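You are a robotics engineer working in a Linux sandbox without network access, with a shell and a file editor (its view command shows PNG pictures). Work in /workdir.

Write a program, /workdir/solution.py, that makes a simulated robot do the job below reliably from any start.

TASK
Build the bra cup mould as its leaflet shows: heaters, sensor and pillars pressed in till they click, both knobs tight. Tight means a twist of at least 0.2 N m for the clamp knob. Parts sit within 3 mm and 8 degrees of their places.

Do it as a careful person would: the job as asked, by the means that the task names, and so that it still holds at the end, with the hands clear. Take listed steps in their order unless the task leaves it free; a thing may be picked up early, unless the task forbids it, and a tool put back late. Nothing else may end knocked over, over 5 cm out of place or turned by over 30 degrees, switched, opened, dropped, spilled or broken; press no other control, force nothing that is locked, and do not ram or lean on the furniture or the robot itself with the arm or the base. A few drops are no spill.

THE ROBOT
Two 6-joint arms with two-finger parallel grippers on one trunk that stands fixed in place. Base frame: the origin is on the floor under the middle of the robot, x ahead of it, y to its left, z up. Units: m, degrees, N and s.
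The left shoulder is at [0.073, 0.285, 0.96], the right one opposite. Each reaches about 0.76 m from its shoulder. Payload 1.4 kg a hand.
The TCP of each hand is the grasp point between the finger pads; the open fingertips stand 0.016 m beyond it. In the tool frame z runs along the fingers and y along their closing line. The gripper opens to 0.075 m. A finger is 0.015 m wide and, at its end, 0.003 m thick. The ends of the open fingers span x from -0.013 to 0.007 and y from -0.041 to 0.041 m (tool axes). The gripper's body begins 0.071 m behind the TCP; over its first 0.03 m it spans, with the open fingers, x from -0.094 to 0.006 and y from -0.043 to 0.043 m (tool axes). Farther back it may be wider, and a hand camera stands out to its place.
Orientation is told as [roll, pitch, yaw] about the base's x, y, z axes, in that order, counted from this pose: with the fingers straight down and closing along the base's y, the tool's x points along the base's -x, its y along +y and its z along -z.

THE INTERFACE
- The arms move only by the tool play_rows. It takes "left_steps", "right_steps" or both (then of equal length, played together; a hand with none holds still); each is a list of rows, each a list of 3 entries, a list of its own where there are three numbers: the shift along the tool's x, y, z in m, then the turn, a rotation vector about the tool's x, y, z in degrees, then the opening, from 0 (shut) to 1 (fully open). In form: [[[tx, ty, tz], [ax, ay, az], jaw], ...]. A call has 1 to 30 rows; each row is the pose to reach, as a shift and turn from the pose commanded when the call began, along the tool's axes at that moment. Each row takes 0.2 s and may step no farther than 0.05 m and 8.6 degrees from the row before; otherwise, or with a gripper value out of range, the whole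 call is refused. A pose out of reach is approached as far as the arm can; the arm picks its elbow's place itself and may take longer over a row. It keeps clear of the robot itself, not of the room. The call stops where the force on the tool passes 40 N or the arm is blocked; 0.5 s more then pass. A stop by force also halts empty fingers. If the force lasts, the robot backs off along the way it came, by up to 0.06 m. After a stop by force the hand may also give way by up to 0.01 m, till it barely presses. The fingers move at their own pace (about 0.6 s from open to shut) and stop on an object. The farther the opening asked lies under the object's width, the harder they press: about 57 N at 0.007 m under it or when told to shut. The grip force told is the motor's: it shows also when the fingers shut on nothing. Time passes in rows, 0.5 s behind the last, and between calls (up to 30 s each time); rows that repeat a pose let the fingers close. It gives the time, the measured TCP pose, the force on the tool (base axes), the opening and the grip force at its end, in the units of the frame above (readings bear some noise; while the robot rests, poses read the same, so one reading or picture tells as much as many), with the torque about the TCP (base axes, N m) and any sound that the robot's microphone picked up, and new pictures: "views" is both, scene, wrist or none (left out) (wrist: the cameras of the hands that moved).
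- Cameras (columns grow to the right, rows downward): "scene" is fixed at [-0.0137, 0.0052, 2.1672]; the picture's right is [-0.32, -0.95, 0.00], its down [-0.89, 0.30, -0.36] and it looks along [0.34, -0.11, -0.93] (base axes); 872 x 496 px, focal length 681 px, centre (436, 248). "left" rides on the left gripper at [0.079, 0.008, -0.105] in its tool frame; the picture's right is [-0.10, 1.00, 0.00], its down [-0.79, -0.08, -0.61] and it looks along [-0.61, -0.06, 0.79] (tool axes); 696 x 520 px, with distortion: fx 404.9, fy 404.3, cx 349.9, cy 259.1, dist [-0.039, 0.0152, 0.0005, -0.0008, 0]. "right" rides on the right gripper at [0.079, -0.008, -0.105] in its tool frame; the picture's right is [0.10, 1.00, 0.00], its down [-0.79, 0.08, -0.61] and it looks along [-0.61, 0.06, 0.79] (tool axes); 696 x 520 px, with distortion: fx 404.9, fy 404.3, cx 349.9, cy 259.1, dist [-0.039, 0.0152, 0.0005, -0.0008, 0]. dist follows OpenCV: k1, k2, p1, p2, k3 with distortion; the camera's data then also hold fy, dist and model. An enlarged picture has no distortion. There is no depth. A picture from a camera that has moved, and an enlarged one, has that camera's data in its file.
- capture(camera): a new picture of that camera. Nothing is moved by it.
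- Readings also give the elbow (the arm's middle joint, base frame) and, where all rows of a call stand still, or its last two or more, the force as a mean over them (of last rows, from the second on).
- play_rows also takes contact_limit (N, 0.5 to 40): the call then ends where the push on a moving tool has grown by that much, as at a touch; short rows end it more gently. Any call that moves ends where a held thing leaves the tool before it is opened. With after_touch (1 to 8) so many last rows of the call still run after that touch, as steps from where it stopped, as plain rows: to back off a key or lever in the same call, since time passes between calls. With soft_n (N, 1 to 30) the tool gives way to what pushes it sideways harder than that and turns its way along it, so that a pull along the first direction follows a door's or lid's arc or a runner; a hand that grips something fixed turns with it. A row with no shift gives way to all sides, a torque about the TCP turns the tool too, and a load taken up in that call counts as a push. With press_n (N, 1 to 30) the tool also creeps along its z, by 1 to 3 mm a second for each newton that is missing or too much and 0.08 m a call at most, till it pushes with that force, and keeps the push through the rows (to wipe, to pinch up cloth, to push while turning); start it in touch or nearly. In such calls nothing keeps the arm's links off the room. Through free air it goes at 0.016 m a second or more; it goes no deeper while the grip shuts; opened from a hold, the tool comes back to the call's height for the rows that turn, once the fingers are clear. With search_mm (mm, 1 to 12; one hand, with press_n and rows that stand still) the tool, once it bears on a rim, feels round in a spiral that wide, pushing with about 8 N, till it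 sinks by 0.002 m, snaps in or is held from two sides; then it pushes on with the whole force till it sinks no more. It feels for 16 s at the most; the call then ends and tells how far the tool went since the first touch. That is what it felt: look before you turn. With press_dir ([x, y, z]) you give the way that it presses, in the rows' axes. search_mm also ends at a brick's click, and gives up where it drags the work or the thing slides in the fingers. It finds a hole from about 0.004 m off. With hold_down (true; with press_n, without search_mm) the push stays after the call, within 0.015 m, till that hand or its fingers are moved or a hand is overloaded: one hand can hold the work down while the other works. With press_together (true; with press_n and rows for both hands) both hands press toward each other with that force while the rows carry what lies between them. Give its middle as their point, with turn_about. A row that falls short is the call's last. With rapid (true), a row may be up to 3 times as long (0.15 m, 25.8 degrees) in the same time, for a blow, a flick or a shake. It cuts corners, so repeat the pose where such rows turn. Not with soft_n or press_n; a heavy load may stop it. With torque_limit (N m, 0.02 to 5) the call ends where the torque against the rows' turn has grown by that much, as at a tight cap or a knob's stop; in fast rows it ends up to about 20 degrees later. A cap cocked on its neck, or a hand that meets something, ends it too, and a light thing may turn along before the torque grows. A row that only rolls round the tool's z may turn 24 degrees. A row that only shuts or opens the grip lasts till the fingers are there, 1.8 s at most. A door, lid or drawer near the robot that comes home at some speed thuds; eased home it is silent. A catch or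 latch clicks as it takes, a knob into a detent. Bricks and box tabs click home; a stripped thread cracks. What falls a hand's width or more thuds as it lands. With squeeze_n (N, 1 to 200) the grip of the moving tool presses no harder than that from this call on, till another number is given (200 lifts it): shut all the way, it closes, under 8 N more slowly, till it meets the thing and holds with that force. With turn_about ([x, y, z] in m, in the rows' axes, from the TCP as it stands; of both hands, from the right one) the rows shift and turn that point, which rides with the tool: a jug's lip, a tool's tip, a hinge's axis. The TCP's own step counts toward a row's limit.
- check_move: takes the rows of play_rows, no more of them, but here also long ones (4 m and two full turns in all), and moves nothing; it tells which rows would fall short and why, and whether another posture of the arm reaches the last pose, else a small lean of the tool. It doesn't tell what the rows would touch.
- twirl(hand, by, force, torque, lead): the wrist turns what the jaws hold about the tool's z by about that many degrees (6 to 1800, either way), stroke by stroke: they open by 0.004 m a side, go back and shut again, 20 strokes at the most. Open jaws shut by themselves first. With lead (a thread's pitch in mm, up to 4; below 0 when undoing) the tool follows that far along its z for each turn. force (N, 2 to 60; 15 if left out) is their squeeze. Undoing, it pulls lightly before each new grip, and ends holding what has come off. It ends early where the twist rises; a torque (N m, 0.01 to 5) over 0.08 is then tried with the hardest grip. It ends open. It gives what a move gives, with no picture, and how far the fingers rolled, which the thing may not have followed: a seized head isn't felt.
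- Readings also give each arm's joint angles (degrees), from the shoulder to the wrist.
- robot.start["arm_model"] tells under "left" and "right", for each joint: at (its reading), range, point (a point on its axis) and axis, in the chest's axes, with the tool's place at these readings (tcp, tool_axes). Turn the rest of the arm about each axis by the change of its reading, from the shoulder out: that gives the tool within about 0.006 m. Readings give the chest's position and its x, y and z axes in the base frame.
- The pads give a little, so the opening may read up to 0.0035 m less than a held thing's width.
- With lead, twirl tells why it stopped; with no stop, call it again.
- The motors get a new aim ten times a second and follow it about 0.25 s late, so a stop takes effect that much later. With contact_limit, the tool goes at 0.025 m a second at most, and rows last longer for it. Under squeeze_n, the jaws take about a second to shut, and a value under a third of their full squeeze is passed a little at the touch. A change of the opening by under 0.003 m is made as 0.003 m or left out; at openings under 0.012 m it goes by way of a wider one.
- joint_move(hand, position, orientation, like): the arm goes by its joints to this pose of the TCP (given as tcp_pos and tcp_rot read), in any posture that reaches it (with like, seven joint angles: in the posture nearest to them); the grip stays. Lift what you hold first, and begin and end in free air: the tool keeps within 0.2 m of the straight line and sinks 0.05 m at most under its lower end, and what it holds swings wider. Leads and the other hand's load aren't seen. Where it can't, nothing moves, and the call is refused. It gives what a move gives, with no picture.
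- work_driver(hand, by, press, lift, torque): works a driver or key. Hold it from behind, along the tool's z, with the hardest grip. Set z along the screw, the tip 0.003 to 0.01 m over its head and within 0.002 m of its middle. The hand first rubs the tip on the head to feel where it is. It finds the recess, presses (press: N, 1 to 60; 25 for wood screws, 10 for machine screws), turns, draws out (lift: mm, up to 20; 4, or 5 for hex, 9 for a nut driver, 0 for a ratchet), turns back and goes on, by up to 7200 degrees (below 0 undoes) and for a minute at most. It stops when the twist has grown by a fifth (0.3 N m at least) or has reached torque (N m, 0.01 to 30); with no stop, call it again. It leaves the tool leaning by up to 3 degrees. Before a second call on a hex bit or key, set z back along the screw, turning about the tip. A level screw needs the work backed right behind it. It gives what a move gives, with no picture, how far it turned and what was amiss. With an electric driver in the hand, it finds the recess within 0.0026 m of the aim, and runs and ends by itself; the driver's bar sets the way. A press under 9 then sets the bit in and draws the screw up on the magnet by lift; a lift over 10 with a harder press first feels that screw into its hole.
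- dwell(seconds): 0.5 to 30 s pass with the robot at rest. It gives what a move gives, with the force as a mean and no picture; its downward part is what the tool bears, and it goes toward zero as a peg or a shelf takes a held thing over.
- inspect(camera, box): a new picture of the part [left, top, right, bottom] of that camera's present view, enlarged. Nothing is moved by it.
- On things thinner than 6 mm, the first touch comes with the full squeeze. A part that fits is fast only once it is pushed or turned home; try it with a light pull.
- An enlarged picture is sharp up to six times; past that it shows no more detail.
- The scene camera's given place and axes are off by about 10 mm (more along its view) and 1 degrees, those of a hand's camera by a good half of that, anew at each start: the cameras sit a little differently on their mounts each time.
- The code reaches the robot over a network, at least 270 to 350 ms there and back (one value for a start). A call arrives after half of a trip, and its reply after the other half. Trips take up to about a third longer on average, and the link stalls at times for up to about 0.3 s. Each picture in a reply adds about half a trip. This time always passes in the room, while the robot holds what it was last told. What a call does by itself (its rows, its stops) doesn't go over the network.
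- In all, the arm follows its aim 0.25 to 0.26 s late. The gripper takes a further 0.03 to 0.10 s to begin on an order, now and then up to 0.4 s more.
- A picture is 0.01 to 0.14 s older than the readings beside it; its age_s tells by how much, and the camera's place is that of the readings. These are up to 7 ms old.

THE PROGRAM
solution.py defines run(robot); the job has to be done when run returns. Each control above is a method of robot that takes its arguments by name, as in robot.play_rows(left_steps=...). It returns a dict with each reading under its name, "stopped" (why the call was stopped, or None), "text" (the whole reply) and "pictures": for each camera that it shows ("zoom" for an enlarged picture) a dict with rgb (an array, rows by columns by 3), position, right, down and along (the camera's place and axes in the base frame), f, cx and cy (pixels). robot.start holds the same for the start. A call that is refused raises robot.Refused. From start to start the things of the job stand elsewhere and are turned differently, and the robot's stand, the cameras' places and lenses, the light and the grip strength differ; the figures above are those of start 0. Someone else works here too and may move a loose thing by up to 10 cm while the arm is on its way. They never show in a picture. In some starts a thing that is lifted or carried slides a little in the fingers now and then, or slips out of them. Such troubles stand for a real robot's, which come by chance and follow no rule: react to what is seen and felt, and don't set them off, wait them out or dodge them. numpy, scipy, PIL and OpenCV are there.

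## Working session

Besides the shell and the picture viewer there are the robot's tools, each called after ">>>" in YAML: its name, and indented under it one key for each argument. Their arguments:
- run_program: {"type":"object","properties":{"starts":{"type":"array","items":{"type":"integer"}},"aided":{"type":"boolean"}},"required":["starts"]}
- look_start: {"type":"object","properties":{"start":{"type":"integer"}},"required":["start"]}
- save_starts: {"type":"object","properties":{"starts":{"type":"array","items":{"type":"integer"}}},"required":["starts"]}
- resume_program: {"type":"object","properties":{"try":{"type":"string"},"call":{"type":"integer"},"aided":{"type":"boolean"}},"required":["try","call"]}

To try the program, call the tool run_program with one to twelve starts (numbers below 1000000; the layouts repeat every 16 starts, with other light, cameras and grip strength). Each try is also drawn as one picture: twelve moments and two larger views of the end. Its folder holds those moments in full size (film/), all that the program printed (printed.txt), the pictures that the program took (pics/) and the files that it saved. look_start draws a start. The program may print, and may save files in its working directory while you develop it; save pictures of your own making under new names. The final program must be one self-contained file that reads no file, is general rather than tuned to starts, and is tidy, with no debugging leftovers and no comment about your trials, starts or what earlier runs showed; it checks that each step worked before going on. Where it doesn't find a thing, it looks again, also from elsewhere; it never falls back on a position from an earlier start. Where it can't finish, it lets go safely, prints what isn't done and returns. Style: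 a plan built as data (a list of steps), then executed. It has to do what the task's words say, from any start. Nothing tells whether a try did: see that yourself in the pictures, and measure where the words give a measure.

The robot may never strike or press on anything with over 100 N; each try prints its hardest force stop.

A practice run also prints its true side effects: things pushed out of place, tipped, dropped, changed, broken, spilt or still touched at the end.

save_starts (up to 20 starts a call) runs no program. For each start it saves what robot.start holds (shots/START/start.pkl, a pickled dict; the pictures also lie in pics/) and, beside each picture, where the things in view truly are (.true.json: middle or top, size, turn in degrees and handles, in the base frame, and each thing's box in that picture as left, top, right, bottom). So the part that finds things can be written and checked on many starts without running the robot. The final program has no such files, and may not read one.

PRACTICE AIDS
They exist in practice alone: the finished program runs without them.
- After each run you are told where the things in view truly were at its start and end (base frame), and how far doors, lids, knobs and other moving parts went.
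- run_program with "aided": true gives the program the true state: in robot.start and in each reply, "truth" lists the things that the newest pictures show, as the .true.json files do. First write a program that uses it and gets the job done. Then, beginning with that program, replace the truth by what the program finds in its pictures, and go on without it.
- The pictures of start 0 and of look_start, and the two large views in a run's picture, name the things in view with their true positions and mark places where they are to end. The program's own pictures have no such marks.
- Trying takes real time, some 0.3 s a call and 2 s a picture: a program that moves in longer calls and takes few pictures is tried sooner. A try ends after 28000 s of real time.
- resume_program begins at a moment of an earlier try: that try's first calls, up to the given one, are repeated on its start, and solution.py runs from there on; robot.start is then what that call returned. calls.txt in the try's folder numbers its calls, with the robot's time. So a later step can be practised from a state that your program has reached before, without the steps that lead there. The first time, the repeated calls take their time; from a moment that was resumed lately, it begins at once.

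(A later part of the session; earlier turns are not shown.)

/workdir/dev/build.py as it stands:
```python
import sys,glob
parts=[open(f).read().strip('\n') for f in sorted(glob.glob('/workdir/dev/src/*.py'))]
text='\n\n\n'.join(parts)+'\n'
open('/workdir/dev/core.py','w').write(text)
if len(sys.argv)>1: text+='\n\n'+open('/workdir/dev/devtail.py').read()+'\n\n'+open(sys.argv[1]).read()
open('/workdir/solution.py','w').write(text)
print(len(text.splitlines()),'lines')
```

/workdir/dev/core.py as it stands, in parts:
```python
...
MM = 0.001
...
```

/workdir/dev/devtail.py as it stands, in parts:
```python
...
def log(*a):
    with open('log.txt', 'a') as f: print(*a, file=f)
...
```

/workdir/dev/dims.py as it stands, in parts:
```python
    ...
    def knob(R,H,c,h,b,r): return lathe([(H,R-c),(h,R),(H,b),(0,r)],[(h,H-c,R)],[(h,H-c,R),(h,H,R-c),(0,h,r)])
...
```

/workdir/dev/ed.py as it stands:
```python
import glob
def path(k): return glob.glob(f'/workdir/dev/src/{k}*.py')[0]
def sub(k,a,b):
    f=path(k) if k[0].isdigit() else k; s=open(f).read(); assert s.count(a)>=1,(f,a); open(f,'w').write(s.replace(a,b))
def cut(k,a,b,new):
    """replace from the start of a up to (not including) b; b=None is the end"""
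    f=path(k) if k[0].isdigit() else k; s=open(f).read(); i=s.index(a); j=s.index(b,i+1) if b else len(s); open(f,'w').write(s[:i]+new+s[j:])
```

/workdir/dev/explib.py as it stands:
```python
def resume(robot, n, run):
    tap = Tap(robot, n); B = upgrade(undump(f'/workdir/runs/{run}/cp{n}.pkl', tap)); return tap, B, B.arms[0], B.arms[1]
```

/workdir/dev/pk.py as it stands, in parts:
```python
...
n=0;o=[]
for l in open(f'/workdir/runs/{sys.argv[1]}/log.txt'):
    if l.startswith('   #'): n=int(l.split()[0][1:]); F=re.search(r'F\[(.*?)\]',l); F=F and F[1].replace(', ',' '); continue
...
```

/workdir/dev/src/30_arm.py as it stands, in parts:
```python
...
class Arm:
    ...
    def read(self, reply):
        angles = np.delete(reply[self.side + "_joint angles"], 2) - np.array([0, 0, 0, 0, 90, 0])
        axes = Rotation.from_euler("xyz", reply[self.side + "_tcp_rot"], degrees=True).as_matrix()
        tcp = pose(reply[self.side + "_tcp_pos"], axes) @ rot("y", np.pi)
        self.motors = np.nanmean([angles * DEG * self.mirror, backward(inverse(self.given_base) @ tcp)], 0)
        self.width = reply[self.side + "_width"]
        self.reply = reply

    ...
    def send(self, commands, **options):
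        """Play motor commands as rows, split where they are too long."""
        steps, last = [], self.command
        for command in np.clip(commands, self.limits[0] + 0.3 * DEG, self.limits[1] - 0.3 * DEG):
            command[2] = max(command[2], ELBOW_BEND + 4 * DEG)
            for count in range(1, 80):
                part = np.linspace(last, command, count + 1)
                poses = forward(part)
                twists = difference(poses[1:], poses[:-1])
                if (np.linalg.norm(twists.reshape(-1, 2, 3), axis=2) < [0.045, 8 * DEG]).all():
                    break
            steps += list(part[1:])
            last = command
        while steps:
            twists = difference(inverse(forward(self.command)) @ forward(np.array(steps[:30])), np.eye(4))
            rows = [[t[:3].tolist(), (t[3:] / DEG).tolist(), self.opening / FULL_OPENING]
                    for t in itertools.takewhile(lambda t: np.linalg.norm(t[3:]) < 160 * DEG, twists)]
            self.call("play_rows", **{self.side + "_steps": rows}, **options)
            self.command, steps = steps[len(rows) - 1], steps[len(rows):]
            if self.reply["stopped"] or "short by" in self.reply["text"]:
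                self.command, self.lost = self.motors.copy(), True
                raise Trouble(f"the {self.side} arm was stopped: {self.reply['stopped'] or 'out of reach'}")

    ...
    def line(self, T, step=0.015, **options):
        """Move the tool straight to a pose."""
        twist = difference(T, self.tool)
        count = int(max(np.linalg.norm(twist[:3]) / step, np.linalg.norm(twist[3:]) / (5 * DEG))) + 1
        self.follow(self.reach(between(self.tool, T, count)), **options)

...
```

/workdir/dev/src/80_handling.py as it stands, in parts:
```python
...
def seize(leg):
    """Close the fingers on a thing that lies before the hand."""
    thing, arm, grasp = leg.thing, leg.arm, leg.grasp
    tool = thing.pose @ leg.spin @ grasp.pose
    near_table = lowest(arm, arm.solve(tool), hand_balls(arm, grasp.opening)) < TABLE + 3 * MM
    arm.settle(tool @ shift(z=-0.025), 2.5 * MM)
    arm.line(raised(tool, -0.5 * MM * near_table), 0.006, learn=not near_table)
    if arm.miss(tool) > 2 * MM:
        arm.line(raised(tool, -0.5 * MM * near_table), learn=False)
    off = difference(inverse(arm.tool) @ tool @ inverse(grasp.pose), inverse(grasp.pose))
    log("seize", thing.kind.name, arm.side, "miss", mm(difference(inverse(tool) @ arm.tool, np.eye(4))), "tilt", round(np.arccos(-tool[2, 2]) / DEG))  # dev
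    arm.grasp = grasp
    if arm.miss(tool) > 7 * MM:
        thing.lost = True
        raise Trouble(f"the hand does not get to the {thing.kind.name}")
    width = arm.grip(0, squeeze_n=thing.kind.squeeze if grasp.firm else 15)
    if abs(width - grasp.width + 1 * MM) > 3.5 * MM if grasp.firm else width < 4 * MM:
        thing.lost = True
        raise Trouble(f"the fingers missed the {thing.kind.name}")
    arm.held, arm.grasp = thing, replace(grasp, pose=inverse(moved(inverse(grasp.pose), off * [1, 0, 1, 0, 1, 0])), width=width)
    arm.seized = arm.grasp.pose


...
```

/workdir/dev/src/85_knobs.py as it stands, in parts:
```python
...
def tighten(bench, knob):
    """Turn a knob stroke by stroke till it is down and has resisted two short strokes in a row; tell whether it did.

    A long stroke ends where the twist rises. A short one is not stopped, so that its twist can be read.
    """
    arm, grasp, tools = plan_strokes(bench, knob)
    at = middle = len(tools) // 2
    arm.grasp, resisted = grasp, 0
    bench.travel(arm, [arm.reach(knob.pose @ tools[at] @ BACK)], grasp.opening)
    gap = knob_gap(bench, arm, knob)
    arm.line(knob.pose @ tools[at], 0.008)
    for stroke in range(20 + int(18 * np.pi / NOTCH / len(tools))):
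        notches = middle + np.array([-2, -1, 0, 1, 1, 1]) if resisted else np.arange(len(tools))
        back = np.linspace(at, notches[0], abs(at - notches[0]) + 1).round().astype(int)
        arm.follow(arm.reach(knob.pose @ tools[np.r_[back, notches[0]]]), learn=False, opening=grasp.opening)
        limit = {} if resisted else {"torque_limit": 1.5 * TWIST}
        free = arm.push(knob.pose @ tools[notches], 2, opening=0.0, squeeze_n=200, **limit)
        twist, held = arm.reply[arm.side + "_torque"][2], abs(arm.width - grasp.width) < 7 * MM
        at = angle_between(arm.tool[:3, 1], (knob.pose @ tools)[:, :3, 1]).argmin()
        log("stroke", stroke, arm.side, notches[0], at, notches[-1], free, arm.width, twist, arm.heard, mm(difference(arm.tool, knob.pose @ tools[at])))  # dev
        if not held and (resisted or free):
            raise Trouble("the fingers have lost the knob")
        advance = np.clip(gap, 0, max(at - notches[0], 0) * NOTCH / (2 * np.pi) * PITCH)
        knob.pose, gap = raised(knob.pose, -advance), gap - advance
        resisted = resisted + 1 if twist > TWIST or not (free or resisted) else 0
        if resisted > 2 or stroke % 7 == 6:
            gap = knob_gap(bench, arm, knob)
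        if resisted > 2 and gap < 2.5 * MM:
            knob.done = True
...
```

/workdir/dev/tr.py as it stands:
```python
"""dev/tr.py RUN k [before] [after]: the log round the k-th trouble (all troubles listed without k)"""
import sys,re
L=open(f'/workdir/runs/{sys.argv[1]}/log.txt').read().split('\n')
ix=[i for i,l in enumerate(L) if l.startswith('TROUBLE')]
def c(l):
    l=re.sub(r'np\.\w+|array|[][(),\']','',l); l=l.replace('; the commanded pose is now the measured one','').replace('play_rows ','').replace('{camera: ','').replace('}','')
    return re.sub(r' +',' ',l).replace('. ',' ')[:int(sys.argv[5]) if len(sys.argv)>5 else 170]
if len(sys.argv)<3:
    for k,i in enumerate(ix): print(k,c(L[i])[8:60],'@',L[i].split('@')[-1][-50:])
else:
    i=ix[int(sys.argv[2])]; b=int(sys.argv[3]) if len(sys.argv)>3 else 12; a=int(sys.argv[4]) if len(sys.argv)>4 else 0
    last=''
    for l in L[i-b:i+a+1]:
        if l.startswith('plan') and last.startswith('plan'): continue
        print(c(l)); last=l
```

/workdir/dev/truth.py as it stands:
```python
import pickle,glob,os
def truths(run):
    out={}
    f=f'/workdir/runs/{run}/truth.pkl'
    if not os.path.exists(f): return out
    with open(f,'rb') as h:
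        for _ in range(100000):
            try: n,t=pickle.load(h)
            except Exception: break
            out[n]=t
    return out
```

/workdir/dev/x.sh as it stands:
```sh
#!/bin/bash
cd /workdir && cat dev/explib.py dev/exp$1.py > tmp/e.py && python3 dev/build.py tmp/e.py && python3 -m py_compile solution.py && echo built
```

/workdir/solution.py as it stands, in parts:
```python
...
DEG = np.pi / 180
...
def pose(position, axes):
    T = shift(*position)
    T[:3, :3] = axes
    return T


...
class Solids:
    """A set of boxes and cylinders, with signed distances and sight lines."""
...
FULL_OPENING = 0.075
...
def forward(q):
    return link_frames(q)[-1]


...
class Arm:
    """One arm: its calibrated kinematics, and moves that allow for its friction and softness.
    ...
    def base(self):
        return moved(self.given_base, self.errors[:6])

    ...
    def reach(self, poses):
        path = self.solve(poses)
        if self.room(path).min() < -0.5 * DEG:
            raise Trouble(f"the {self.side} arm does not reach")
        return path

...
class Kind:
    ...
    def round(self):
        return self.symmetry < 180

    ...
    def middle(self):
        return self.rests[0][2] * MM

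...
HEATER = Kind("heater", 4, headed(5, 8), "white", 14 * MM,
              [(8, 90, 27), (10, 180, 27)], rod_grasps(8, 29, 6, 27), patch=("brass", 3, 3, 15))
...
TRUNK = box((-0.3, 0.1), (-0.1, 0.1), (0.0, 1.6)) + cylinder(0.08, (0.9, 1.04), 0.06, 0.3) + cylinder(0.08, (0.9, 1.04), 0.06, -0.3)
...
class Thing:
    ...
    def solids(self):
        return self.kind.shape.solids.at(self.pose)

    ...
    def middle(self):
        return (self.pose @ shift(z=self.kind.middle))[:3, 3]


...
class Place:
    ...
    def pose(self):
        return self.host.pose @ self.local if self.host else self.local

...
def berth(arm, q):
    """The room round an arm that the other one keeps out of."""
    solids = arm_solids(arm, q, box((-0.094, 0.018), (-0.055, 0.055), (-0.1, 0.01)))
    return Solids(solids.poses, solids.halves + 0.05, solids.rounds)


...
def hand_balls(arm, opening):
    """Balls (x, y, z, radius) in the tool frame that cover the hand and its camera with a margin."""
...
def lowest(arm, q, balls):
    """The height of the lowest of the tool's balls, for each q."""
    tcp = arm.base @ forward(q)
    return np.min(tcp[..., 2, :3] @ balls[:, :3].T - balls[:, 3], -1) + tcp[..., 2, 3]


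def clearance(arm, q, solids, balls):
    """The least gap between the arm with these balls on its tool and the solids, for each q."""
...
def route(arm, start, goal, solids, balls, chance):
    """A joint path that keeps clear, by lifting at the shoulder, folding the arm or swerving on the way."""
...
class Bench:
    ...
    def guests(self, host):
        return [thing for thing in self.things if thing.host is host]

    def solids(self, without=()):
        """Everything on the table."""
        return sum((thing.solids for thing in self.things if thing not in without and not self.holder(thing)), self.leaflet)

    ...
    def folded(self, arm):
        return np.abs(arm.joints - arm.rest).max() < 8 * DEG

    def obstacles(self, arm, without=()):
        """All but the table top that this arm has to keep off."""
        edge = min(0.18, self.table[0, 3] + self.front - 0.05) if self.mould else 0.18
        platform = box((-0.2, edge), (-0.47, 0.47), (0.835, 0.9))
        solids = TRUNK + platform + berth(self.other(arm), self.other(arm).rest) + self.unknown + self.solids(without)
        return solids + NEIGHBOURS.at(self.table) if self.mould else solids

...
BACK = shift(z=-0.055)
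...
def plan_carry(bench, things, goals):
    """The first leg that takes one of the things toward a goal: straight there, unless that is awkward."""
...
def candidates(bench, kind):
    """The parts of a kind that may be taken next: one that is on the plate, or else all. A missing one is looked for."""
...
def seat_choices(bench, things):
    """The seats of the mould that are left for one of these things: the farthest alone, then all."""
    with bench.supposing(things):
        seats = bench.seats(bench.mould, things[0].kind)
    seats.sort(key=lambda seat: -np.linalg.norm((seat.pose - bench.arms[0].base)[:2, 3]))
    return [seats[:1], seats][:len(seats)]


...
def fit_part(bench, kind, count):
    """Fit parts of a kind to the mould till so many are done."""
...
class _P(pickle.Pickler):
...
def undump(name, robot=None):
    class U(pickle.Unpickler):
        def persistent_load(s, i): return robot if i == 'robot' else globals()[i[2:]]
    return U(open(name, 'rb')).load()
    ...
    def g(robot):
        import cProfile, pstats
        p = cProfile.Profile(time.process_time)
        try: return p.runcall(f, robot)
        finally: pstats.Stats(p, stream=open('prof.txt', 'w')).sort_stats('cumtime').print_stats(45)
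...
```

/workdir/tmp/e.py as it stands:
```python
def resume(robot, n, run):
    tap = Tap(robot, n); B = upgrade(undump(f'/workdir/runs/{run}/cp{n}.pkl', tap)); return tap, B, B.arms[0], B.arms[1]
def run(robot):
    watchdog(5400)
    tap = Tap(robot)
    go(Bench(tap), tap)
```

```bash
cd /workdir; python3 - <<'E'
import sys; sys.path[:0]=['dev']
from ed import *
sub('85','if not held and (resisted or free):','if not held:')
sub('85','''    arm.grasp, resisted = grasp, 0
''','''    arm.grasp = grasp
''')
sub('85','''    arm.line(knob.pose @ tools[at], 0.008)
''','''    resisted = int(gap < 2.5 * MM)
    arm.line(knob.pose @ tools[at], 0.008)
''')
E
python3 dev/tr.py 047_start13 1 42 0 150; python3 - <<'E'
import sys; sys.path[:0]=['dev']
from truth import *
T=truths('047_start13')
for k in sorted(T):
    if 255<k<312: print(k,[(t['name'][:6],t['centre']) for t in T[k] if 'heater' in t['name']])
E
```

```text
recheck heater 0.78 0.76 124 1.0 0.6 0.1 -0.7 0 -0.2 -0.5
 #262 t749.0 r n28 p0.3585 -0.545 0.7995 F0.4 -0.3 0.9 w0.0323 g0.1 
 #263 capture right
recheck heater 0.48 0.82 96 1.0 0.5 -2 0.1 -0.1 0.3 4.1
 #264 t751.6 r n3 p0.3867 -0.5427 0.7816 F-1.0 0.8 1.0 w0.0323 g0.2 
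 #265 t753.5 r n5 p0.4051 -0.5347 0.7671 F-1.2 0.9 1.3 w0.0323 g0.0 
 #266 t754.5 r n1 p0.4069 -0.5351 0.7684 F0.0 -0.9 -0.2 w0.0323 g0.1 
seize heater right miss 0.5 -0.4 0.1 0 -0 -0.1 tilt 53
 #267 t755.8 r n1 p0.4071 -0.5347 0.7684 F-0.7 -0.5 -0.4 w0.0147 g52.8 
 #268 t757.4 r n4 p0.4076 -0.5347 0.7885 F-0.3 0.6 -1.8 w0.0147 g52.7 
 #269 t762.6 r n20 p0.255 -0.6074 0.7808 F0.5 -0.8 0.9 w0.0147 g52.9 
 #270 capture right
held heater 0.87 64 0.5 0.2 0.3 0 -0 0 aside 0 endon 1
 #271 t764.2 r n1 p0.2605 -0.6155 0.7759 F-1.2 1.3 1.8 w0.0147 g53.6 
 #272 t765.5 r n2 p0.2606 -0.6155 0.7687 F-0.7 0.3 1.2 w0.0147 g53.5 
put heater height 1.3 heard 
 #273 t766.5 r n1 p0.2607 -0.6158 0.7692 F-0.5 -0.9 -0.1 w0.0147 g53.3 
 #274 t769.2 r n8 p0.2139 -0.6209 0.8036 F-0.3 -2.0 -2.0 w0.0317 g0.0 
plan heater 6.3 8 0r7:0.6 1r7:3.1
 #275 t776.3 r n30 p0.3334 -0.6161 0.9579 F-3.6 1.2 -1.4 w0.075 g0.1 
 #276 t778.7 r n7 p0.3179 -0.6061 0.8408 F-2.1 0.9 0.6 w0.075 g0.0 
 #277 capture right
recheck heater 0.86 0.85 85 1.0 0.9 -10.3 -0.1 0 0 -0.4
plan heater 6.4 8 0r7:0.8 1r7:3.1
 #278 t781.7 r n6 p0.3257 -0.6269 0.7944 F-1.6 1.7 -0.8 w0.0322 g0.0 
 #279 capture right
recheck heater 0.71 0.72 110 1.0 -0.2 -0.6 -4 0 0.1 0.2
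 #280 t784.4 r n3 p0.2938 -0.6179 0.7805 F-3.9 2.3 1.0 w0.0322 g0.1 
 #281 t785.4 r n1 p0.2959 -0.6189 0.776 F-2.2 0.9 1.5 w0.0322 g0.0 
 #282 t786.5 r n1 p0.298 -0.6186 0.7743 F-2.8 2.4 0.7 w0.0322 g0.0 
 #283 t788.4 r n5 p0.2851 -0.6195 0.7566 F4.9 -1.2 1.5 w0.0322 g0.1 
 #284 t789.5 r n1 p0.2844 -0.6195 0.7564 F0.6 1.4 2.1 w0.0322 g0.1 
seize heater right miss -0.4 1.1 -2 -0.1 -0.1 -0.1 tilt 32
 #285 t790.8 r n1 p0.2843 -0.6196 0.7565 F-1.6 0.5 -0.5 w0.0146 g52.6 
 #286 t792.5 r n4 p0.2827 -0.6151 0.7767 F-1.3 0.1 -1.5 w0.0146 g52.9 
 #287 t799.5 r n30 p0.3065 -0.3376 1.0616 F2.0 -1.0 1.2 w0.0146 g52.7 
 #288 t806.4 r n30 p0.3719 -0.1605 0.8592 F0.2 -0.7 1.2 w0.0146 g53.3 
 #289 t808.1 r n4 p0.3559 -0.1488 0.8278 F1.1 0.3 1.5 w0.0146 g53.0 
 #290 capture right
host plate 0.09 459 0.2 3 -0.1 -0.1 0.2 0.1
 #291 inspect left box: 177.13050518269836 60.57583194748641 391.8563546522473 221.00319074657472
watch plate 0.22 546 18.7 3.7 4.4 0.1 0.3 0.2
TROUBLE 291 fit heater 4 of 4 : the plate is not where it was @ fit_part>move>carry>put>bring>take_aim
261 [('heater', [0.4, -0.04, 0.764]), ('heater', [0.532, -0.033, 0.764]), ('heater', [0.415, -0.519, 0.748]), ('heater', [0.538, -0.161, 0.764])]
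263 [('heater', [0.4, -0.04, 0.764]), ('heater', [0.532, -0.033, 0.764]), ('heater', [0.415, -0.519, 0.748]), ('heater', [0.538, -0.161, 0.764])]
270 [('heater', [0.4, -0.04, 0.764]), ('heater', [0.532, -0.033, 0.764]), ('heater', [0.273, -0.585, 0.762]), ('heater', [0.538, -0.161, 0.764])]
277 [('heater', [0.4, -0.04, 0.764]), ('heater', [0.532, -0.033, 0.764]), ('heater', [0.278, -0.604, 0.748]), ('heater', [0.538, -0.161, 0.764])]
279 [('heater', [0.4, -0.04, 0.764]), ('heater', [0.532, -0.033, 0.764]), ('heater', [0.278, -0.604, 0.748]), ('heater', [0.538, -0.161, 0.764])]
290 [('heater', [0.4, -0.04, 0.764]), ('heater', [0.532, -0.033, 0.764]), ('heater', [0.36, -0.144, 0.8]), ('heater', [0.538, -0.161, 0.764])]
291 [('heater', [0.4, -0.04, 0.764]), ('heater', [0.532, -0.033, 0.764]), ('heater', [0.36, -0.144, 0.8]), ('heater', [0.538, -0.161, 0.764])]
292 [('heater', [0.4, -0.04, 0.764]), ('heater', [0.532, -0.033, 0.764]), ('heater', [0.36, -0.144, 0.8]), ('heater', [0.538, -0.161, 0.764])]
295 [('heater', [0.4, -0.04, 0.764]), ('heater', [0.532, -0.033, 0.764]), ('heater', [0.441, -0.574, 0.771]), ('heater', [0.538, -0.161, 0.764])]
302 [('heater', [0.4, -0.04, 0.764]), ('heater', [0.532, -0.033, 0.764]), ('heater', [0.447, -0.582, 0.748]), ('heater', [0.538, -0.161, 0.764])]
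305 [('heater', [0.4, -0.04, 0.764]), ('heater', [0.532, -0.033, 0.764]), ('heater', [0.447, -0.582, 0.748]), ('heater', [0.538, -0.161, 0.764])]
307 [('heater', [0.4, -0.04, 0.764]), ('heater', [0.532, -0.033, 0.764]), ('heater', [0.447, -0.582, 0.748]), ('heater', [0.538, -0.161, 0.764])]
```

```bash
cd /workdir; cat > dev/seg.py <<'E'
"""dev/seg.py RUN from to [width]: the compact log between two calls"""
import sys,re
L=open(f'/workdir/runs/{sys.argv[1]}/log.txt').read().split('\n'); a,b=int(sys.argv[2]),int(sys.argv[3]); w=int(sys.argv[4]) if len(sys.argv)>4 else 150
n=0;last=''
for l in L:
    if l.startswith('   #'): n=int(l.split()[0][1:])
    if a<=n<=b and not (l.startswith('plan') and last.startswith('plan')):
        x=re.sub(r'np\.\w+|array|[][(),\']','',l).replace('; the commanded pose is now the measured one','').replace('play_rows ','').replace('{camera: ','').replace('}','')
        x=re.sub(r' t\d+\.\d','',x); x=re.sub(r'box:.*','',x)
        print(re.sub(r' +',' ',x).replace('. ',' ')[:w])
    last=l
E
python3 dev/seg.py 047_start13 243 261; python3 - <<'E'
import sys; sys.path[:0]=['dev']
from truth import *
T=truths('047_start13')
for k in sorted(T):
    if 235<k<262: print(k,[t['centre'] for t in T[k] if 'heater' in t['name']])
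E
```

```text
 #243 r n1 p0.2593 -0.6156 0.7601 F-1.3 0.5 2.7 w0.0146 g53.0 
 #244 r n4 p0.2604 -0.6152 0.7833 F-0.5 -0.1 -0.6 w0.0146 g52.9 
 #245 r n30 p0.3455 -0.2428 1.0047 F1.5 -0.6 -0.4 w0.0146 g52.5 
 #246 r n30 p0.2785 -0.0434 0.9843 F0.0 0.1 0.3 w0.0146 g53.0 
 #247 r n19 p0.3421 -0.0045 0.8386 F0.5 0.0 1.1 w0.0146 g53.2 
 #248 capture right
host plate 0.81 494 -0.4 0.6 0.2 -0.1 -0.1 -0.1
 #249 inspect left 
watch plate 0.82 492 -2.8 4.4 -2.5 0.8 0.2 -0 
held heater 0.78 174 1 0.1 -0.2 0.1 -0.7 -0.2 aside 1 endon 0
 #250 r n2 p0.3585 -0.0166 0.8342 F-1.6 -0.8 0.2 w0.0146 g52.8 
 #251 r n1 p0.3585 -0.0163 0.828 F-0.9 -0.4 0.3 w0.0146 g52.5 
 #252 r n8 p0.3579 -0.0129 0.8138 F-0.5 1.3 2.7 w0.0146 g53.0 
peck 0 1.1 0.6 -4.6 drift 0 0 0.
 #253 r n3 p0.3553 -0.0116 0.8058 F0.6 0.2 7.7 w0.0146 g53.0 
peck 0 -0.8 4.7 -9.7 drift 0 0 0.
 #254 r n4 p0.3572 -0.0117 0.8043 F-9.1 -7.6 15.7 w0.0146 g52.6 
lowered 4.2
 #255 r n9 p0.3577 -0.0126 0.8044 F-0.8 -1.1 5.7 w0.0146 g53.0 
press 18 None -0.5 -0.5 -1.3
 #256 r n15 p0.3578 -0.0123 0.8016 F2.6 1.1 1.4 w0.0146 g53.1 heard: snap
press 24 snap None -0.4 -0.6 -4 
put heater height 0.1 heard snap
 #257 r n2 p0.3588 -0.0124 0.8029 F-0.1 -2.1 0.8 w0.0146 g52.9 
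 #258 r n8 p0.3299 -0.0473 0.8337 F1.4 2.2 -1.0 w0.0245 g0.0 
CHECKPOINT 258
STEP fit heater 4 of 4 258 cpu 103 wall 1415 MB 213 351
plan heater 11.1 74 0r17:1.3 14r17:0.6 14r7:0.6 1r7:3.1
 #259 r n30 p0.5028 -0.4187 0.9711 F-1.9 0.7 -0.4 w0.075 g0.1 
 #260 r n10 p0.4196 -0.5016 0.8272 F-2.4 0.7 0.4 w0.075 g0.0 
 #261 capture right
recheck heater 0.78 0.76 124 1.0 0.6 0.1 -0.7 0 -0.2 -0.5
237 [[0.294, -0.589, 0.748], [0.506, -0.021, 0.764], [0.415, -0.519, 0.748], [0.506, -0.149, 0.764]]
239 [[0.294, -0.589, 0.748], [0.506, -0.021, 0.764], [0.415, -0.519, 0.748], [0.506, -0.149, 0.764]]
248 [[0.357, -0.012, 0.799], [0.506, -0.021, 0.764], [0.415, -0.519, 0.748], [0.506, -0.149, 0.764]]
249 [[0.357, -0.012, 0.799], [0.506, -0.021, 0.764], [0.415, -0.519, 0.748], [0.506, -0.149, 0.764]]
261 [[0.4, -0.04, 0.764], [0.532, -0.033, 0.764], [0.415, -0.519, 0.748], [0.538, -0.161, 0.764]]
```

```bash
cd /workdir; dev/x.sh 20; cat dev/off.py | head -30; cat > tmp/t8.py <<'E'
import sys; sys.path[:0]=['/workdir/dev']
from off import *
import solution
solution.log=lambda *a:None
B=undump('/workdir/runs/047_start13/cp258.pkl')
class Got(Exception): pass
def follow(arm,path,*a,**k): raise Got(arm,path)
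Arm.follow=follow
try: fit_part(B,HEATER,4)
except Got as g: arm,path=g.args
path=np.r_[[arm.joints],path]
fine=np.concatenate([np.linspace(a,b,4)[:-1] for a,b in zip(path,path[1:])])
balls=hand_balls(arm,FULL_OPENING)
S=sum((t.solids for t in [B.mould]+B.guests(B.mould)),Solids())
print(len(path)); print((clearance(arm,fine,S,balls)*1000).round()[:45]); print((lowest(arm,fine,balls)*1000).round()[:45])
print(((arm.base@forward(path))[:31:3,:3,3]).round(3))
E
python3 tmp/t8.py
```

```text
2721 lines
built
import sys,glob; sys.path[:0]=['/workdir','/workdir/dev']
import solution; from pic import *
solution.log=lambda *a:None
def load(run,n=None):
    fs=sorted(glob.glob(f'/workdir/runs/{run}/cp*.pkl'),key=lambda f:int(f.split('/cp')[-1][:-4]))
    return upgrade(undump(f'/workdir/runs/{run}/'+(f'cp{n}.pkl' if isinstance(n,int) else n) if n else fs[-1]))
def sides(run): return {int(l.split()[0][1:]):l.split("'")[3] for l in open(f'/workdir/runs/{run}/log.txt') if ' capture ' in l}
def P(run,n): return unkeep(f'/workdir/runs/{run}/p{n}.pic')
def marked(p,items,others=None):
    im=p.rgb.copy()
    for shape,T in items:
        pts,px,n,sg=shape.trace(p,T,others)
        if len(px)<2: continue
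        gap,st=p.edges(px,n,sg,2.0)
        for v,g,s in zip(px,gap,st): cv2.circle(im,tuple(int(x) for x in v*8),9,(0,255,0) if abs(g)<1 and s>0.6*EDGE else (255,0,255),-1,cv2.LINE_AA,3)
    return im
40
[-3. -2. -4. -0.  3.  7. 10. 14. 18. 21. 25. 29. 30. 30. 27. 25. 22. 21. 21. 21. 23. 25. 29. 30. 30. 30. 30. 30. 30. 30. 30. 30. 30. 30. 30. 30. 30. 30. 30. 30. 30. 30. 30. 30. 30.]
[780. 782. 783. 785. 786. 788. 790. 791. 793. 795. 797. 799. 801. 803. 805. 807. 809. 812. 814. 816. 819. 822. 824. 827. 830. 833. 835. 838. 842. 845. 848. 851. 855. 858. 862. 865. 869. 873. 877.
 880. 884. 889. 893. 897. 901.]
[[ 0.32 -0.06  0.81]
 [ 0.36 -0.07  0.82]
 [ 0.4  -0.08  0.84]
 [ 0.43 -0.1   0.87]
 [ 0.47 -0.14  0.9 ]
 [ 0.49 -0.18  0.93]
 [ 0.51 -0.23  0.97]
 [ 0.52 -0.28  1.02]
 [ 0.51 -0.33  1.06]
 [ 0.5  -0.38  0.99]
 [ 0.47 -0.43  0.94]]
```

```bash
cd /workdir; python3 dev/seg.py 047_start7 286 308 110;  python3 dev/seg.py 047_start7 486 493 220; cat > tmp/t8.py <<'E'
import sys; sys.path[:0]=['/workdir/dev']
from off import *
import solution
solution.log=lambda *a:None
B=undump('/workdir/runs/047_start7/end293.pkl')
R,L=B.arms
print((L.joints/DEG).round(), L.tool[:3,3].round(3), (R.joints/DEG).round(), B.folded(R))
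things=candidates(B,HEATER); print([t.middle.round(3) for t in things])
leg=next(filter(None,(plan_carry(B,things,g) for g in seat_choices(B,things))))
tool=leg.thing.pose@leg.spin@leg.grasp.pose; q=leg.arm.reach(tool@BACK); print(leg.arm.side,(q/DEG).round(),tool[:3,3].round(3),tool[:3,2].round(2))
balls=hand_balls(L,.075)
for n,S in dict(all=B.obstacles(L),berth=berth(R,R.rest),things=B.solids(),trunk=TRUNK).items(): print(n,(clearance(L,np.array([L.joints,q]),S,balls)*1e3).round(1))
print(route(L,L.joints,q,B.obstacles(L),balls,B.chance))
E
python3 tmp/t8.py
```

```text
 #286 r n1 p0.2849 -0.3063 0.7654 F-0.3 0.2 1.3 w0.0149 g57.9 
 #287 r n2 p0.2843 -0.3056 0.7583 F-0.3 0.1 0.1 w0.0149 g57.8 
put heater height -0.7 heard 
 #288 r n1 p0.2842 -0.3054 0.7582 F-0.5 -0.6 -0.3 w0.0149 g57.5 
 #289 r n8 p0.2881 -0.3057 0.8145 F0.0 0.9 -0.5 w0.0319 g0.0 
plan heater 4.9 20 0l12:0.6 1l12:1.5
 #290 r n23 p0.2086 -0.2543 1.0718 F0.4 0.4 -1.7 w0.0319 g0.1 
 #291 l n30 p0.437 0.0621 1.016 F-1.6 1.6 -0.8 w0.0749 g0.1 
 #292 l n22 p0.3018 -0.2296 0.884 F-2.4 2.4 1.0 w0.0749 g0.1 
 #293 capture left
recheck heater 0.61 0.63 77 1.0 -5 3.3 -0.3 0 0 -1.9
TROUBLE 293 fit heater 3 of 4 : the left arm finds no free way @ fit_part>move>carry>approach>travel>steer
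 #294 l n1 p0.301 -0.2305 0.8841 F1.6 -1.2 0.0 w0.0749 g0.1 
plan heater 5.0 14 0l12:0.6 1l12:1.5
 #295 l n10 p0.2865 -0.2551 0.8528 F-1.6 1.6 0.5 w0.0749 g0.1 
 #296 capture left
recheck heater 0.69 0.69 85 1.0 0.3 -0.1 -0.8 0.1 0.1 0.7
TROUBLE 296 fit heater 3 of 4 : the left arm finds no free way @ fit_part>move>carry>approach>travel>steer
 #297 l n1 p0.2853 -0.2555 0.8534 F2.6 -2.1 0.6 w0.0749 g0.1 
plan heater 5.0 14 0l12:0.6 1l12:1.5
 #298 l n12 p0.27 -0.226 0.8564 F0.8 -2.4 0.6 w0.0749 g0.0 
 #299 capture left
recheck heater 0.65 0.64 77 1.0 -0.9 0.2 -0.8 0 0 0.1
TROUBLE 299 fit heater 3 of 4 : the left arm finds no free way @ fit_part>move>carry>approach>travel>steer
 #300 l n1 p0.2685 -0.2251 0.855 F-1.7 1.7 0.2 w0.0749 g0.1 
plan heater 6.0 22 0l12:0.6 1l12:1.5
 #301 l n9 p0.2627 -0.145 0.9305 F0.9 -1.7 -1.1 w0.0749 g0.1 
 #302 capture left
recheck heater 0.59 0.59 51 1.0 -0.1 -0.7 -0.3 -0 -0 -0.4
TROUBLE 302 fit heater 3 of 4 : the left arm finds no free way @ fit_part>move>carry>approach>travel>steer
 #303 l n1 p0.2624 -0.1454 0.9304 F0.0 -1.5 -0.2 w0.0749 g0.0 
plan heater 5.4 10 0l30:0.6 1l30:1.4
 #304 l n8 p0.2831 -0.2098 0.8664 F-0.8 2.4 0.2 w0.0749 g0.1 
 #305 capture left
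recheck heater 0.63 0.63 69 1.0 0.4 0.3 -0.7 0 0 -0.3
TROUBLE 305 fit heater 3 of 4 : the left arm finds no free way @ fit_part>move>carry>approach>travel>steer
 #306 l n1 p0.2843 -0.2102 0.8673 F0.8 -0.2 0.4 w0.0749 g0.1 
plan heater 5.0 10 0l12:0.6 1l12:1.5
 #307 l n5 p0.2826 -0.1892 0.8672 F1.3 -2.1 -0.9 w0.0749 g0.0 
 #308 capture left
recheck heater 0.45 0.49 67 nan -1.7 2.3 -0.5 -0.1 -0.1 0.1
 #486 r n4 p0.3661 -0.0234 0.7843 F-5.2 -2.5 10.4 w0.0149 g58.1 
lowered 7.3
 #487 r n9 p0.3656 -0.0229 0.7844 F-0.4 -0.1 2.8 w0.0149 g58.5 
press 18 None 0.7 -1.4 -1.6
 #488 r n12 p0.365 -0.0225 0.7826 F1.3 0.6 3.7 w0.0149 g57.9 
press 24 None -1 0.3 -3.3
 #489 r n15 p0.3647 -0.0225 0.7796 F0.1 -0.5 3.0 w0.0149 g57.7 heard: snap
press 28 snap None 0.1 -1.2 -6.3
put heater height 1.0 heard snap
 #490 r n2 p0.3651 -0.0223 0.78 F0.1 -1.1 0.3 w0.0149 g57.7 
 #491 r n8 p0.3255 -0.0198 0.8087 F1.4 -0.1 -1.0 w0.0319 g0.1 right hand out of reach approached as far as the arm can: row 8 row 8: the arm would meet the robots body; short by 0.007 m and 0.0 degrees
TROUBLE 491 fit heater 3 of 4 : the right arm was stopped: out of reach @ fit_part>move>carry>put>release>line>follow>send
FAILED fit heater 3 of 4
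 #492 r n1 p0.3243 -0.0211 0.8076 F-0.3 -0.8 0.3 w0.0319 g0.1 
CHECKPOINT 492
STEP fit sensor 1 of 1 492 cpu 247 wall 2773 MB 234 404
plan sensor 9.8 49 0r39:0.4 31r39:0.1 31r12:0.6 1r12:1.3
 #493 joint_move r n0 p0.3245 -0.021 0.8076 F-0.1 0.5 -0.1 w0.0319 g0.1 
[-51.  56.  66.  31.  41. -96.] [ 0.31 -0.23  0.87] [ 10. -36. 108.  81. -11. -21.] True
[array([ 0.29, -0.31,  0.75]), array([ 0.55, -0.15,  0.75])]
left [-73.  51.  90. -13.  -9.  -8.] [ 0.29 -0.3   0.76] [ 0.38 -0.7  -0.6 ]
all [29.2 22.4]
berth [30.  25.5]
things [29.2 24.6]
trunk [30.  22.4]
None
```

```bash
cd /workdir; python3 dev/seg.py 047_start5 945 985 135 | grep -v "capture\|inspect"; python3 dev/tr.py 047_start8 | cut -c1-150 | head -14; python3 dev/sum.py 047_start8 100 330 | cut -c1-300
```

```text
 #945 l n3 p0.5628 0.2246 0.8028 F-1.0 -0.4 -0.2 w0.0315 g0.1 
 #946 l n5 p0.5725 0.222 0.782 F-2.8 -0.4 0.4 w0.0315 g0.0 
 #947 l n1 p0.5708 0.2239 0.7788 F3.4 -0.4 -0.8 w0.0315 g0.0 
seize frame left miss 1.4 -0.5 0.7 -0 0 0.1 tilt 23
 #948 l n1 p0.57 0.224 0.7779 F0.8 -1.4 -0.8 w0.0158 g54.8 
 #949 l n4 p0.5665 0.2232 0.7935 F-0.3 -0.4 -5.6 w0.0158 g55.6 
 #950 l n6 p0.5435 0.1371 0.7957 F-1.2 0.0 -3.8 w0.0158 g55.4 
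held frame 0.88 362 -0.3 0 0.1 -0 -0.3 -0.1 aside 0 endon 0
 #952 l n2 p0.5441 0.1478 0.7801 F-0.3 -0.5 -2.6 w0.0158 g54.9 
 #953 l n3 p0.5441 0.1475 0.7798 F3.3 -1.5 3.0 w0.0158 g55.1 
 #954 l n3 p0.5442 0.1471 0.7794 F0.9 -0.8 2.8 w0.0158 g55.0 
 #955 l n3 p0.5442 0.1472 0.7793 F1.4 -1.1 3.7 w0.0158 g54.9 
put frame height 10.4 heard 
 #956 l n1 p0.544 0.1472 0.7798 F0.3 -0.6 -0.4 w0.0158 g54.6 
 #957 l n8 p0.5279 0.1549 0.8307 F-0.3 -0.7 0.9 w0.0308 g0.1 
plan frame 5.2 2 0r17:0.6 1r17:1.8
 #958 l n30 p0.2162 0.2246 1.1051 F0.4 0.7 0.4 w0.0308 g0.1 
 #959 r n30 p0.4727 0.0177 0.9693 F-3.5 -3.5 -1.2 w0.075 g0.0 
 #960 r n4 p0.4739 0.0664 0.9367 F1.1 0.6 1.1 w0.075 g0.1 
recheck frame 0.59 0.8 426 nan -1 3.8 6.2 0.4 0.3 0.5
plan frame 5.2 2 0r17:0.6 1r17:1.8
 #962 r n14 p0.5246 0.1095 0.8257 F0.5 0.9 0.4 w0.062 g0.0 
recheck frame 0.55 0.48 392 nan -1.6 -1.5 1.7 0.6 -0.5 -0.1
 #964 r n2 p0.5293 0.1287 0.8043 F-2.6 -2.1 0.5 w0.062 g0.0 
 #965 r n1 p0.5305 0.1303 0.8063 F-1.0 -1.5 1.3 w0.062 g0.1 
 #966 r n5 p0.5361 0.1488 0.7905 F-4.4 -3.8 1.0 w0.062 g0.1 
seize frame right miss 0.8 -1.2 -1.1 0.3 -0.3 0.1 tilt 51
 #967 r n1 p0.5366 0.1496 0.7903 F-1.0 -0.4 1.3 w0.0477 g55.0 
 #968 r n5 p0.5334 0.1427 0.794 F-1.2 0.8 -1.9 w0.0477 g55.0 stopped in row 5 right hand: the arm was blocked
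TROUBLE 968 fit frame 1 of 1 : the right arm was stopped: stopped in row 5 right hand: the arm was blocked @ fit_part>move>carry>lift>l
held frame 0.88 244 -2.7 0.3 -0.3 -0.1 -0.4 -0.1 aside 0 endon 0
 #970 joint_move r n0 p0.5333 0.1422 0.7934 F-1.3 -0.9 -0.8 w0.0477 g54.8 
 #971 r n3 p0.5324 0.142 0.7921 F-1.3 0.2 -0.7 w0.0477 g54.7 stopped in row 3 right hand: the arm was blocked
TROUBLE 971 fit frame 1 of 1 : the right arm was stopped: stopped in row 3 right hand: the arm was blocked @ recover>free_hands>set_dow
held frame 0.83 242 -0.2 -0.1 0.2 -0 -0.4 0 aside 0 endon 0
 #973 joint_move r n0 p0.5327 0.1415 0.7914 F-1.1 -0.8 0.2 w0.0477 g55.4 
 #974 r n3 p0.5312 0.1413 0.7923 F-0.7 -0.1 -1.7 w0.0477 g55.1 stopped in row 3 right hand: the arm was blocked
TROUBLE 974 fit frame 1 of 1 : the right arm was stopped: stopped in row 3 right hand: the arm was blocked @ recover>free_hands>set_dow
held frame 0.8 241 -0.1 0.1 0.1 0 -0.6 -0 aside 0 endon 0
suit 0.0 1
 #976 joint_move r n0 p0.5312 0.1413 0.7923 F2.1 0.8 -1.2 w0.0477 g54.6 
 #977 r n30 p0.319 -0.107 1.0887 F1.9 0.5 -2.9 w0.0477 g54.9 
 #978 r n30 p0.4353 -0.5904 0.9183 F-2.1 3.0 -5.0 w0.0477 g55.4 
 #979 r n13 p0.2569 -0.7791 0.797 F-0.2 3.9 -3.4 w0.0477 g54.9 
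held frame 0.82 237 0.2 0 -0.4 -0.2 -0.1 -0.1 aside 0 endon 0
 #981 r n1 p0.2592 -0.775 0.7797 F0.0 3.8 -5.0 w0.0477 g54.8 
 #982 r n1 p0.2584 -0.7769 0.7786 F0.4 2.0 -3.1 w0.0477 g54.9 
put frame height 2.0 heard 
 #983 r n1 p0.2589 -0.7771 0.7781 F-0.7 1.1 -2.0 w0.0477 g54.9 
 #984 r n8 p0.2173 -0.7835 0.8125 F0.1 1.4 -0.8 w0.0618 g0.1 
 #985 r n1 p0.2178 -0.784 0.8122 F0.1 -1.4 -0.7 w0.0618 g0.0 
plan frame 2.9 2 0r4:0.1 1r4:0.3
0 111 fetch the parts that lie out of the way : the pi @ side>move>make_room>move_aside>move>carry>approach
1 130 fetch the parts that lie out of the way : the ri @ side>move>carry>put>bring>travel>steer>follow>send
2 139 fetch the parts that lie out of the way : the pi @ side>move>make_room>move_aside>move>carry>approach
3 146 fetch the parts that lie out of the way : the he @  fetch_strays>move_aside>move>carry>approach
4 308 fit heater 4 of 4 : no grasp takes a heater to i @  fit_part>move>make_room
5 309 fit heater 4 of 4 : no grasp takes a heater to i @  fit_part>move>make_room
6 310 fit heater 4 of 4 : no grasp takes a heater to i @  fit_part>move>make_room
7 311 fit heater 4 of 4 : no grasp takes a heater to i @  fit_part>move>make_room
8 312 fit heater 4 of 4 : no grasp takes a heater to i @  fit_part>move>make_room
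9 313 fit heater 4 of 4 : no grasp takes a heater to i @  fit_part>move>make_room
10 314 fit heater 4 of 4 : no grasp takes a heater to i @  fit_part>move>make_room
11 351 fit pillar 1 of 4 : the fingers missed the pilla @  fit_part>move>carry>seize
12 369 fit pillar 1 of 4 : the pillar is not where it w @  fit_part>move>carry>approach
13 394 fit pillar 1 of 4 : the pillar is not where it w @  fit_part>move>carry>approach
 | stray heater 620. -146. 748.  h0.62 !!111 the pillar is not where it was  | stray heater 693. -184. 748. 
#127 heater r tilt39 !!130 (right hand): the held thing left the tool;   | stray heater 620. -146. 748.  h0.7(4mm) !!139 the pillar is not where it was  | stray heater 620. -146. 748.  !!146 the heater is not where it was 
#160 heater r tilt0 H0.53 put1.7 
#179 heater l tilt53 h0.93 H0.77(3mm,2d) pecks 0 p18 p24 p28 put2.5  | sits heater 0.73 76 0.6 0.1 1.9 1. p16 p24 p30 | pressed heater snap -1.4 -1.7 -1.3
#220 heater r tilt0 H0.67 put0.1 
#237 heater r tilt32 h0.78 H0.75 pecks 0 p18 p24 put1.8 snap
#261 heater r tilt55 put2.1 
#279 heater l tilt53 h0.86 H0.76(4mm,4d) h0.85 H0.71 pecks 3 h0.86 H0.75 pecks 5 p18 p24 put0.6 snap !!308 no grasp takes a heater to its place  !!309 no grasp takes a heater to its place  !!310 no grasp takes a heater to its place  !!311 no grasp takes a heater to its place  !!312 no grasp takes a 
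#324 sensor l tilt53 h0.74 H0.78(4mm,2d)
```

```bash
cd /workdir; python3 - <<'E'
import sys; sys.path[:0]=['dev']
from truth import *
T=truths('047_start8'); last=None
for k in sorted(T):
    f=[t['centre'] for t in T[k] if 'heater' in t['name'] and t['centre'][0]>.56 and t['centre'][2]<.76]
    if k<330 and f and f!=last: print(k,f); last=f
E
python3 dev/seg.py 047_start8 120 150 130 | grep -v "capture\|inspect"; python3 dev/top.py 047_start8 end308.pkl
```

```text
6 [[0.697, -0.195, 0.748], [0.62, -0.139, 0.748]]
134 [[0.58, 0.014, 0.748], [0.727, -0.251, 0.748]]
274 [[0.58, 0.014, 0.748]]
 #120 r n3 p0.5986 -0.1982 0.8914 F1.1 -0.7 1.4 w0.075 g0.0 
recheck heater 0.64 0.64 67 1.0 0.1 -2.6 -0.3 -0 -0 0.9
plan heater 6.9 27 0r36:1.1 18r36:0.0
 #122 r n17 p0.6507 -0.2003 0.8017 F-0.3 0.4 1.1 w0.048 g0.0 
recheck heater 0.6 0.6 108 1.0 -0.5 0.6 -0.1 0.2 0.2 0.1
 #124 r n2 p0.67 -0.1953 0.7815 F-6.0 -1.2 0.1 w0.048 g0.0 
 #125 r n1 p0.6689 -0.1922 0.7827 F-2.6 -1.0 -1.1 w0.048 g0.2 
 #126 r n5 p0.6853 -0.1902 0.7604 F-3.8 -1.0 0.7 w0.048 g0.0 
 #127 r n1 p0.6852 -0.1892 0.7608 F-1.0 0.1 1.0 w0.048 g0.1 
seize heater right miss 0.4 -2 3.2 -0 -0.3 -0.1 tilt 39
 #128 r n1 p0.6845 -0.1888 0.7603 F3.0 0.3 0.1 w0.023 g9.8 
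 #129 r n4 p0.683 -0.1902 0.7745 F1.4 0.1 -1.9 w0.023 g9.9 
suit 0.0 23
 #130 r n30 p0.5158 -0.1958 1.0292 F2.6 0.8 1.1 w0.0053 g0.0 heard: thud | stopped in row 20 right hand: the held thing left the t
TROUBLE 130 fetch the parts that lie out of the way : the right arm was stopped: stopped in row 20 right hand: the held thing left
 #131 r n1 p0.5165 -0.1952 1.0294 F1.5 -0.2 1.4 w0.0 g18.7 
 #132 joint_move r n0 p0.5165 -0.1955 1.0291 F0.3 0.7 0.5 w0.0 g18.7 
 #133 r n14 p0.45 -0.1556 1.0007 F1.7 -0.1 0.2 w0.0745 g0.0 
 #135 r n15 p0.6376 -0.2529 0.8808 F-3.1 0.2 1.0 w0.0745 g0.1 
recheck heater 0.8 0.79 71 1.0 1.5 -1.3 -0 0 -0 -9.6
sift heater 1.02 True 724 -255 748.
stray heater 620 -146 748.
plan heater 7.3 46 0r36:2.1 45r36:0.0
room heater {pillar0: -4
plan pillar 8.8 2 0r11:1.4 4r11:0.5
 #137 r n27 p0.5472 -0.1721 0.8615 F-4.4 -1.8 -0.5 w0.0745 g0.0 
 #138 r n14 p0.5414 -0.0943 0.8705 F-0.3 -0.1 -1.2 w0.0745 g0.0 
host rack 0.7 267 -0.7 3.5 -0.3 0.2 0.2 -0.1
recheck pillar 0.0 0.0 33 0.33 -0 0 0.5 -0 -0 -0 
TROUBLE 139 fetch the parts that lie out of the way : the pillar is not where it was @ fetch_strays>move_aside>move>make_room>move
 #140 r n1 p0.5415 -0.0941 0.8716 F-1.0 -0.6 0.1 w0.0745 g0.1 
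 #141 r n14 p0.5012 -0.2207 0.9926 F3.3 1.7 0.8 w0.0745 g0.0 
 #143 r n12 p0.4328 -0.056 0.8563 F-0.3 -1.2 0.9 w0.0745 g0.2 
recheck pillar 0.57 0.53 86 0.51 75.7 -74.3 0 0 -0 89.9
sift pillar 0.96 True 488 -114 767.
stray heater 620 -146 748.
plan heater 7.5 49 0r36:2.1 45r36:0.0
room heater {
room heater {
 #145 r n12 p0.5766 -0.1328 0.8456 F2.3 1.7 1.0 w0.0745 g0.0 
recheck heater 0.78 0.0 0 nan -12.1 -1 -0.4 0 -0 -8.3
TROUBLE 146 fetch the parts that lie out of the way : the heater is not where it was @ fetch_strays>move_aside>move>carry>approach
CHECKPOINT 146
STEP fit heater 1 of 4 146 cpu 108 wall 882 MB 246 450
 #147 r n1 p0.576 -0.1314 0.8457 F-0.5 -1.0 -0.2 w0.0745 g0.1 
 #148 r n8 p0.5194 -0.161 0.9658 F2.5 2.1 0.4 w0.0745 g0.1 
 #150 r n11 p0.5347 0.0214 0.8367 F-3.6 -4.5 -1.1 w0.0745 g0.0 
```

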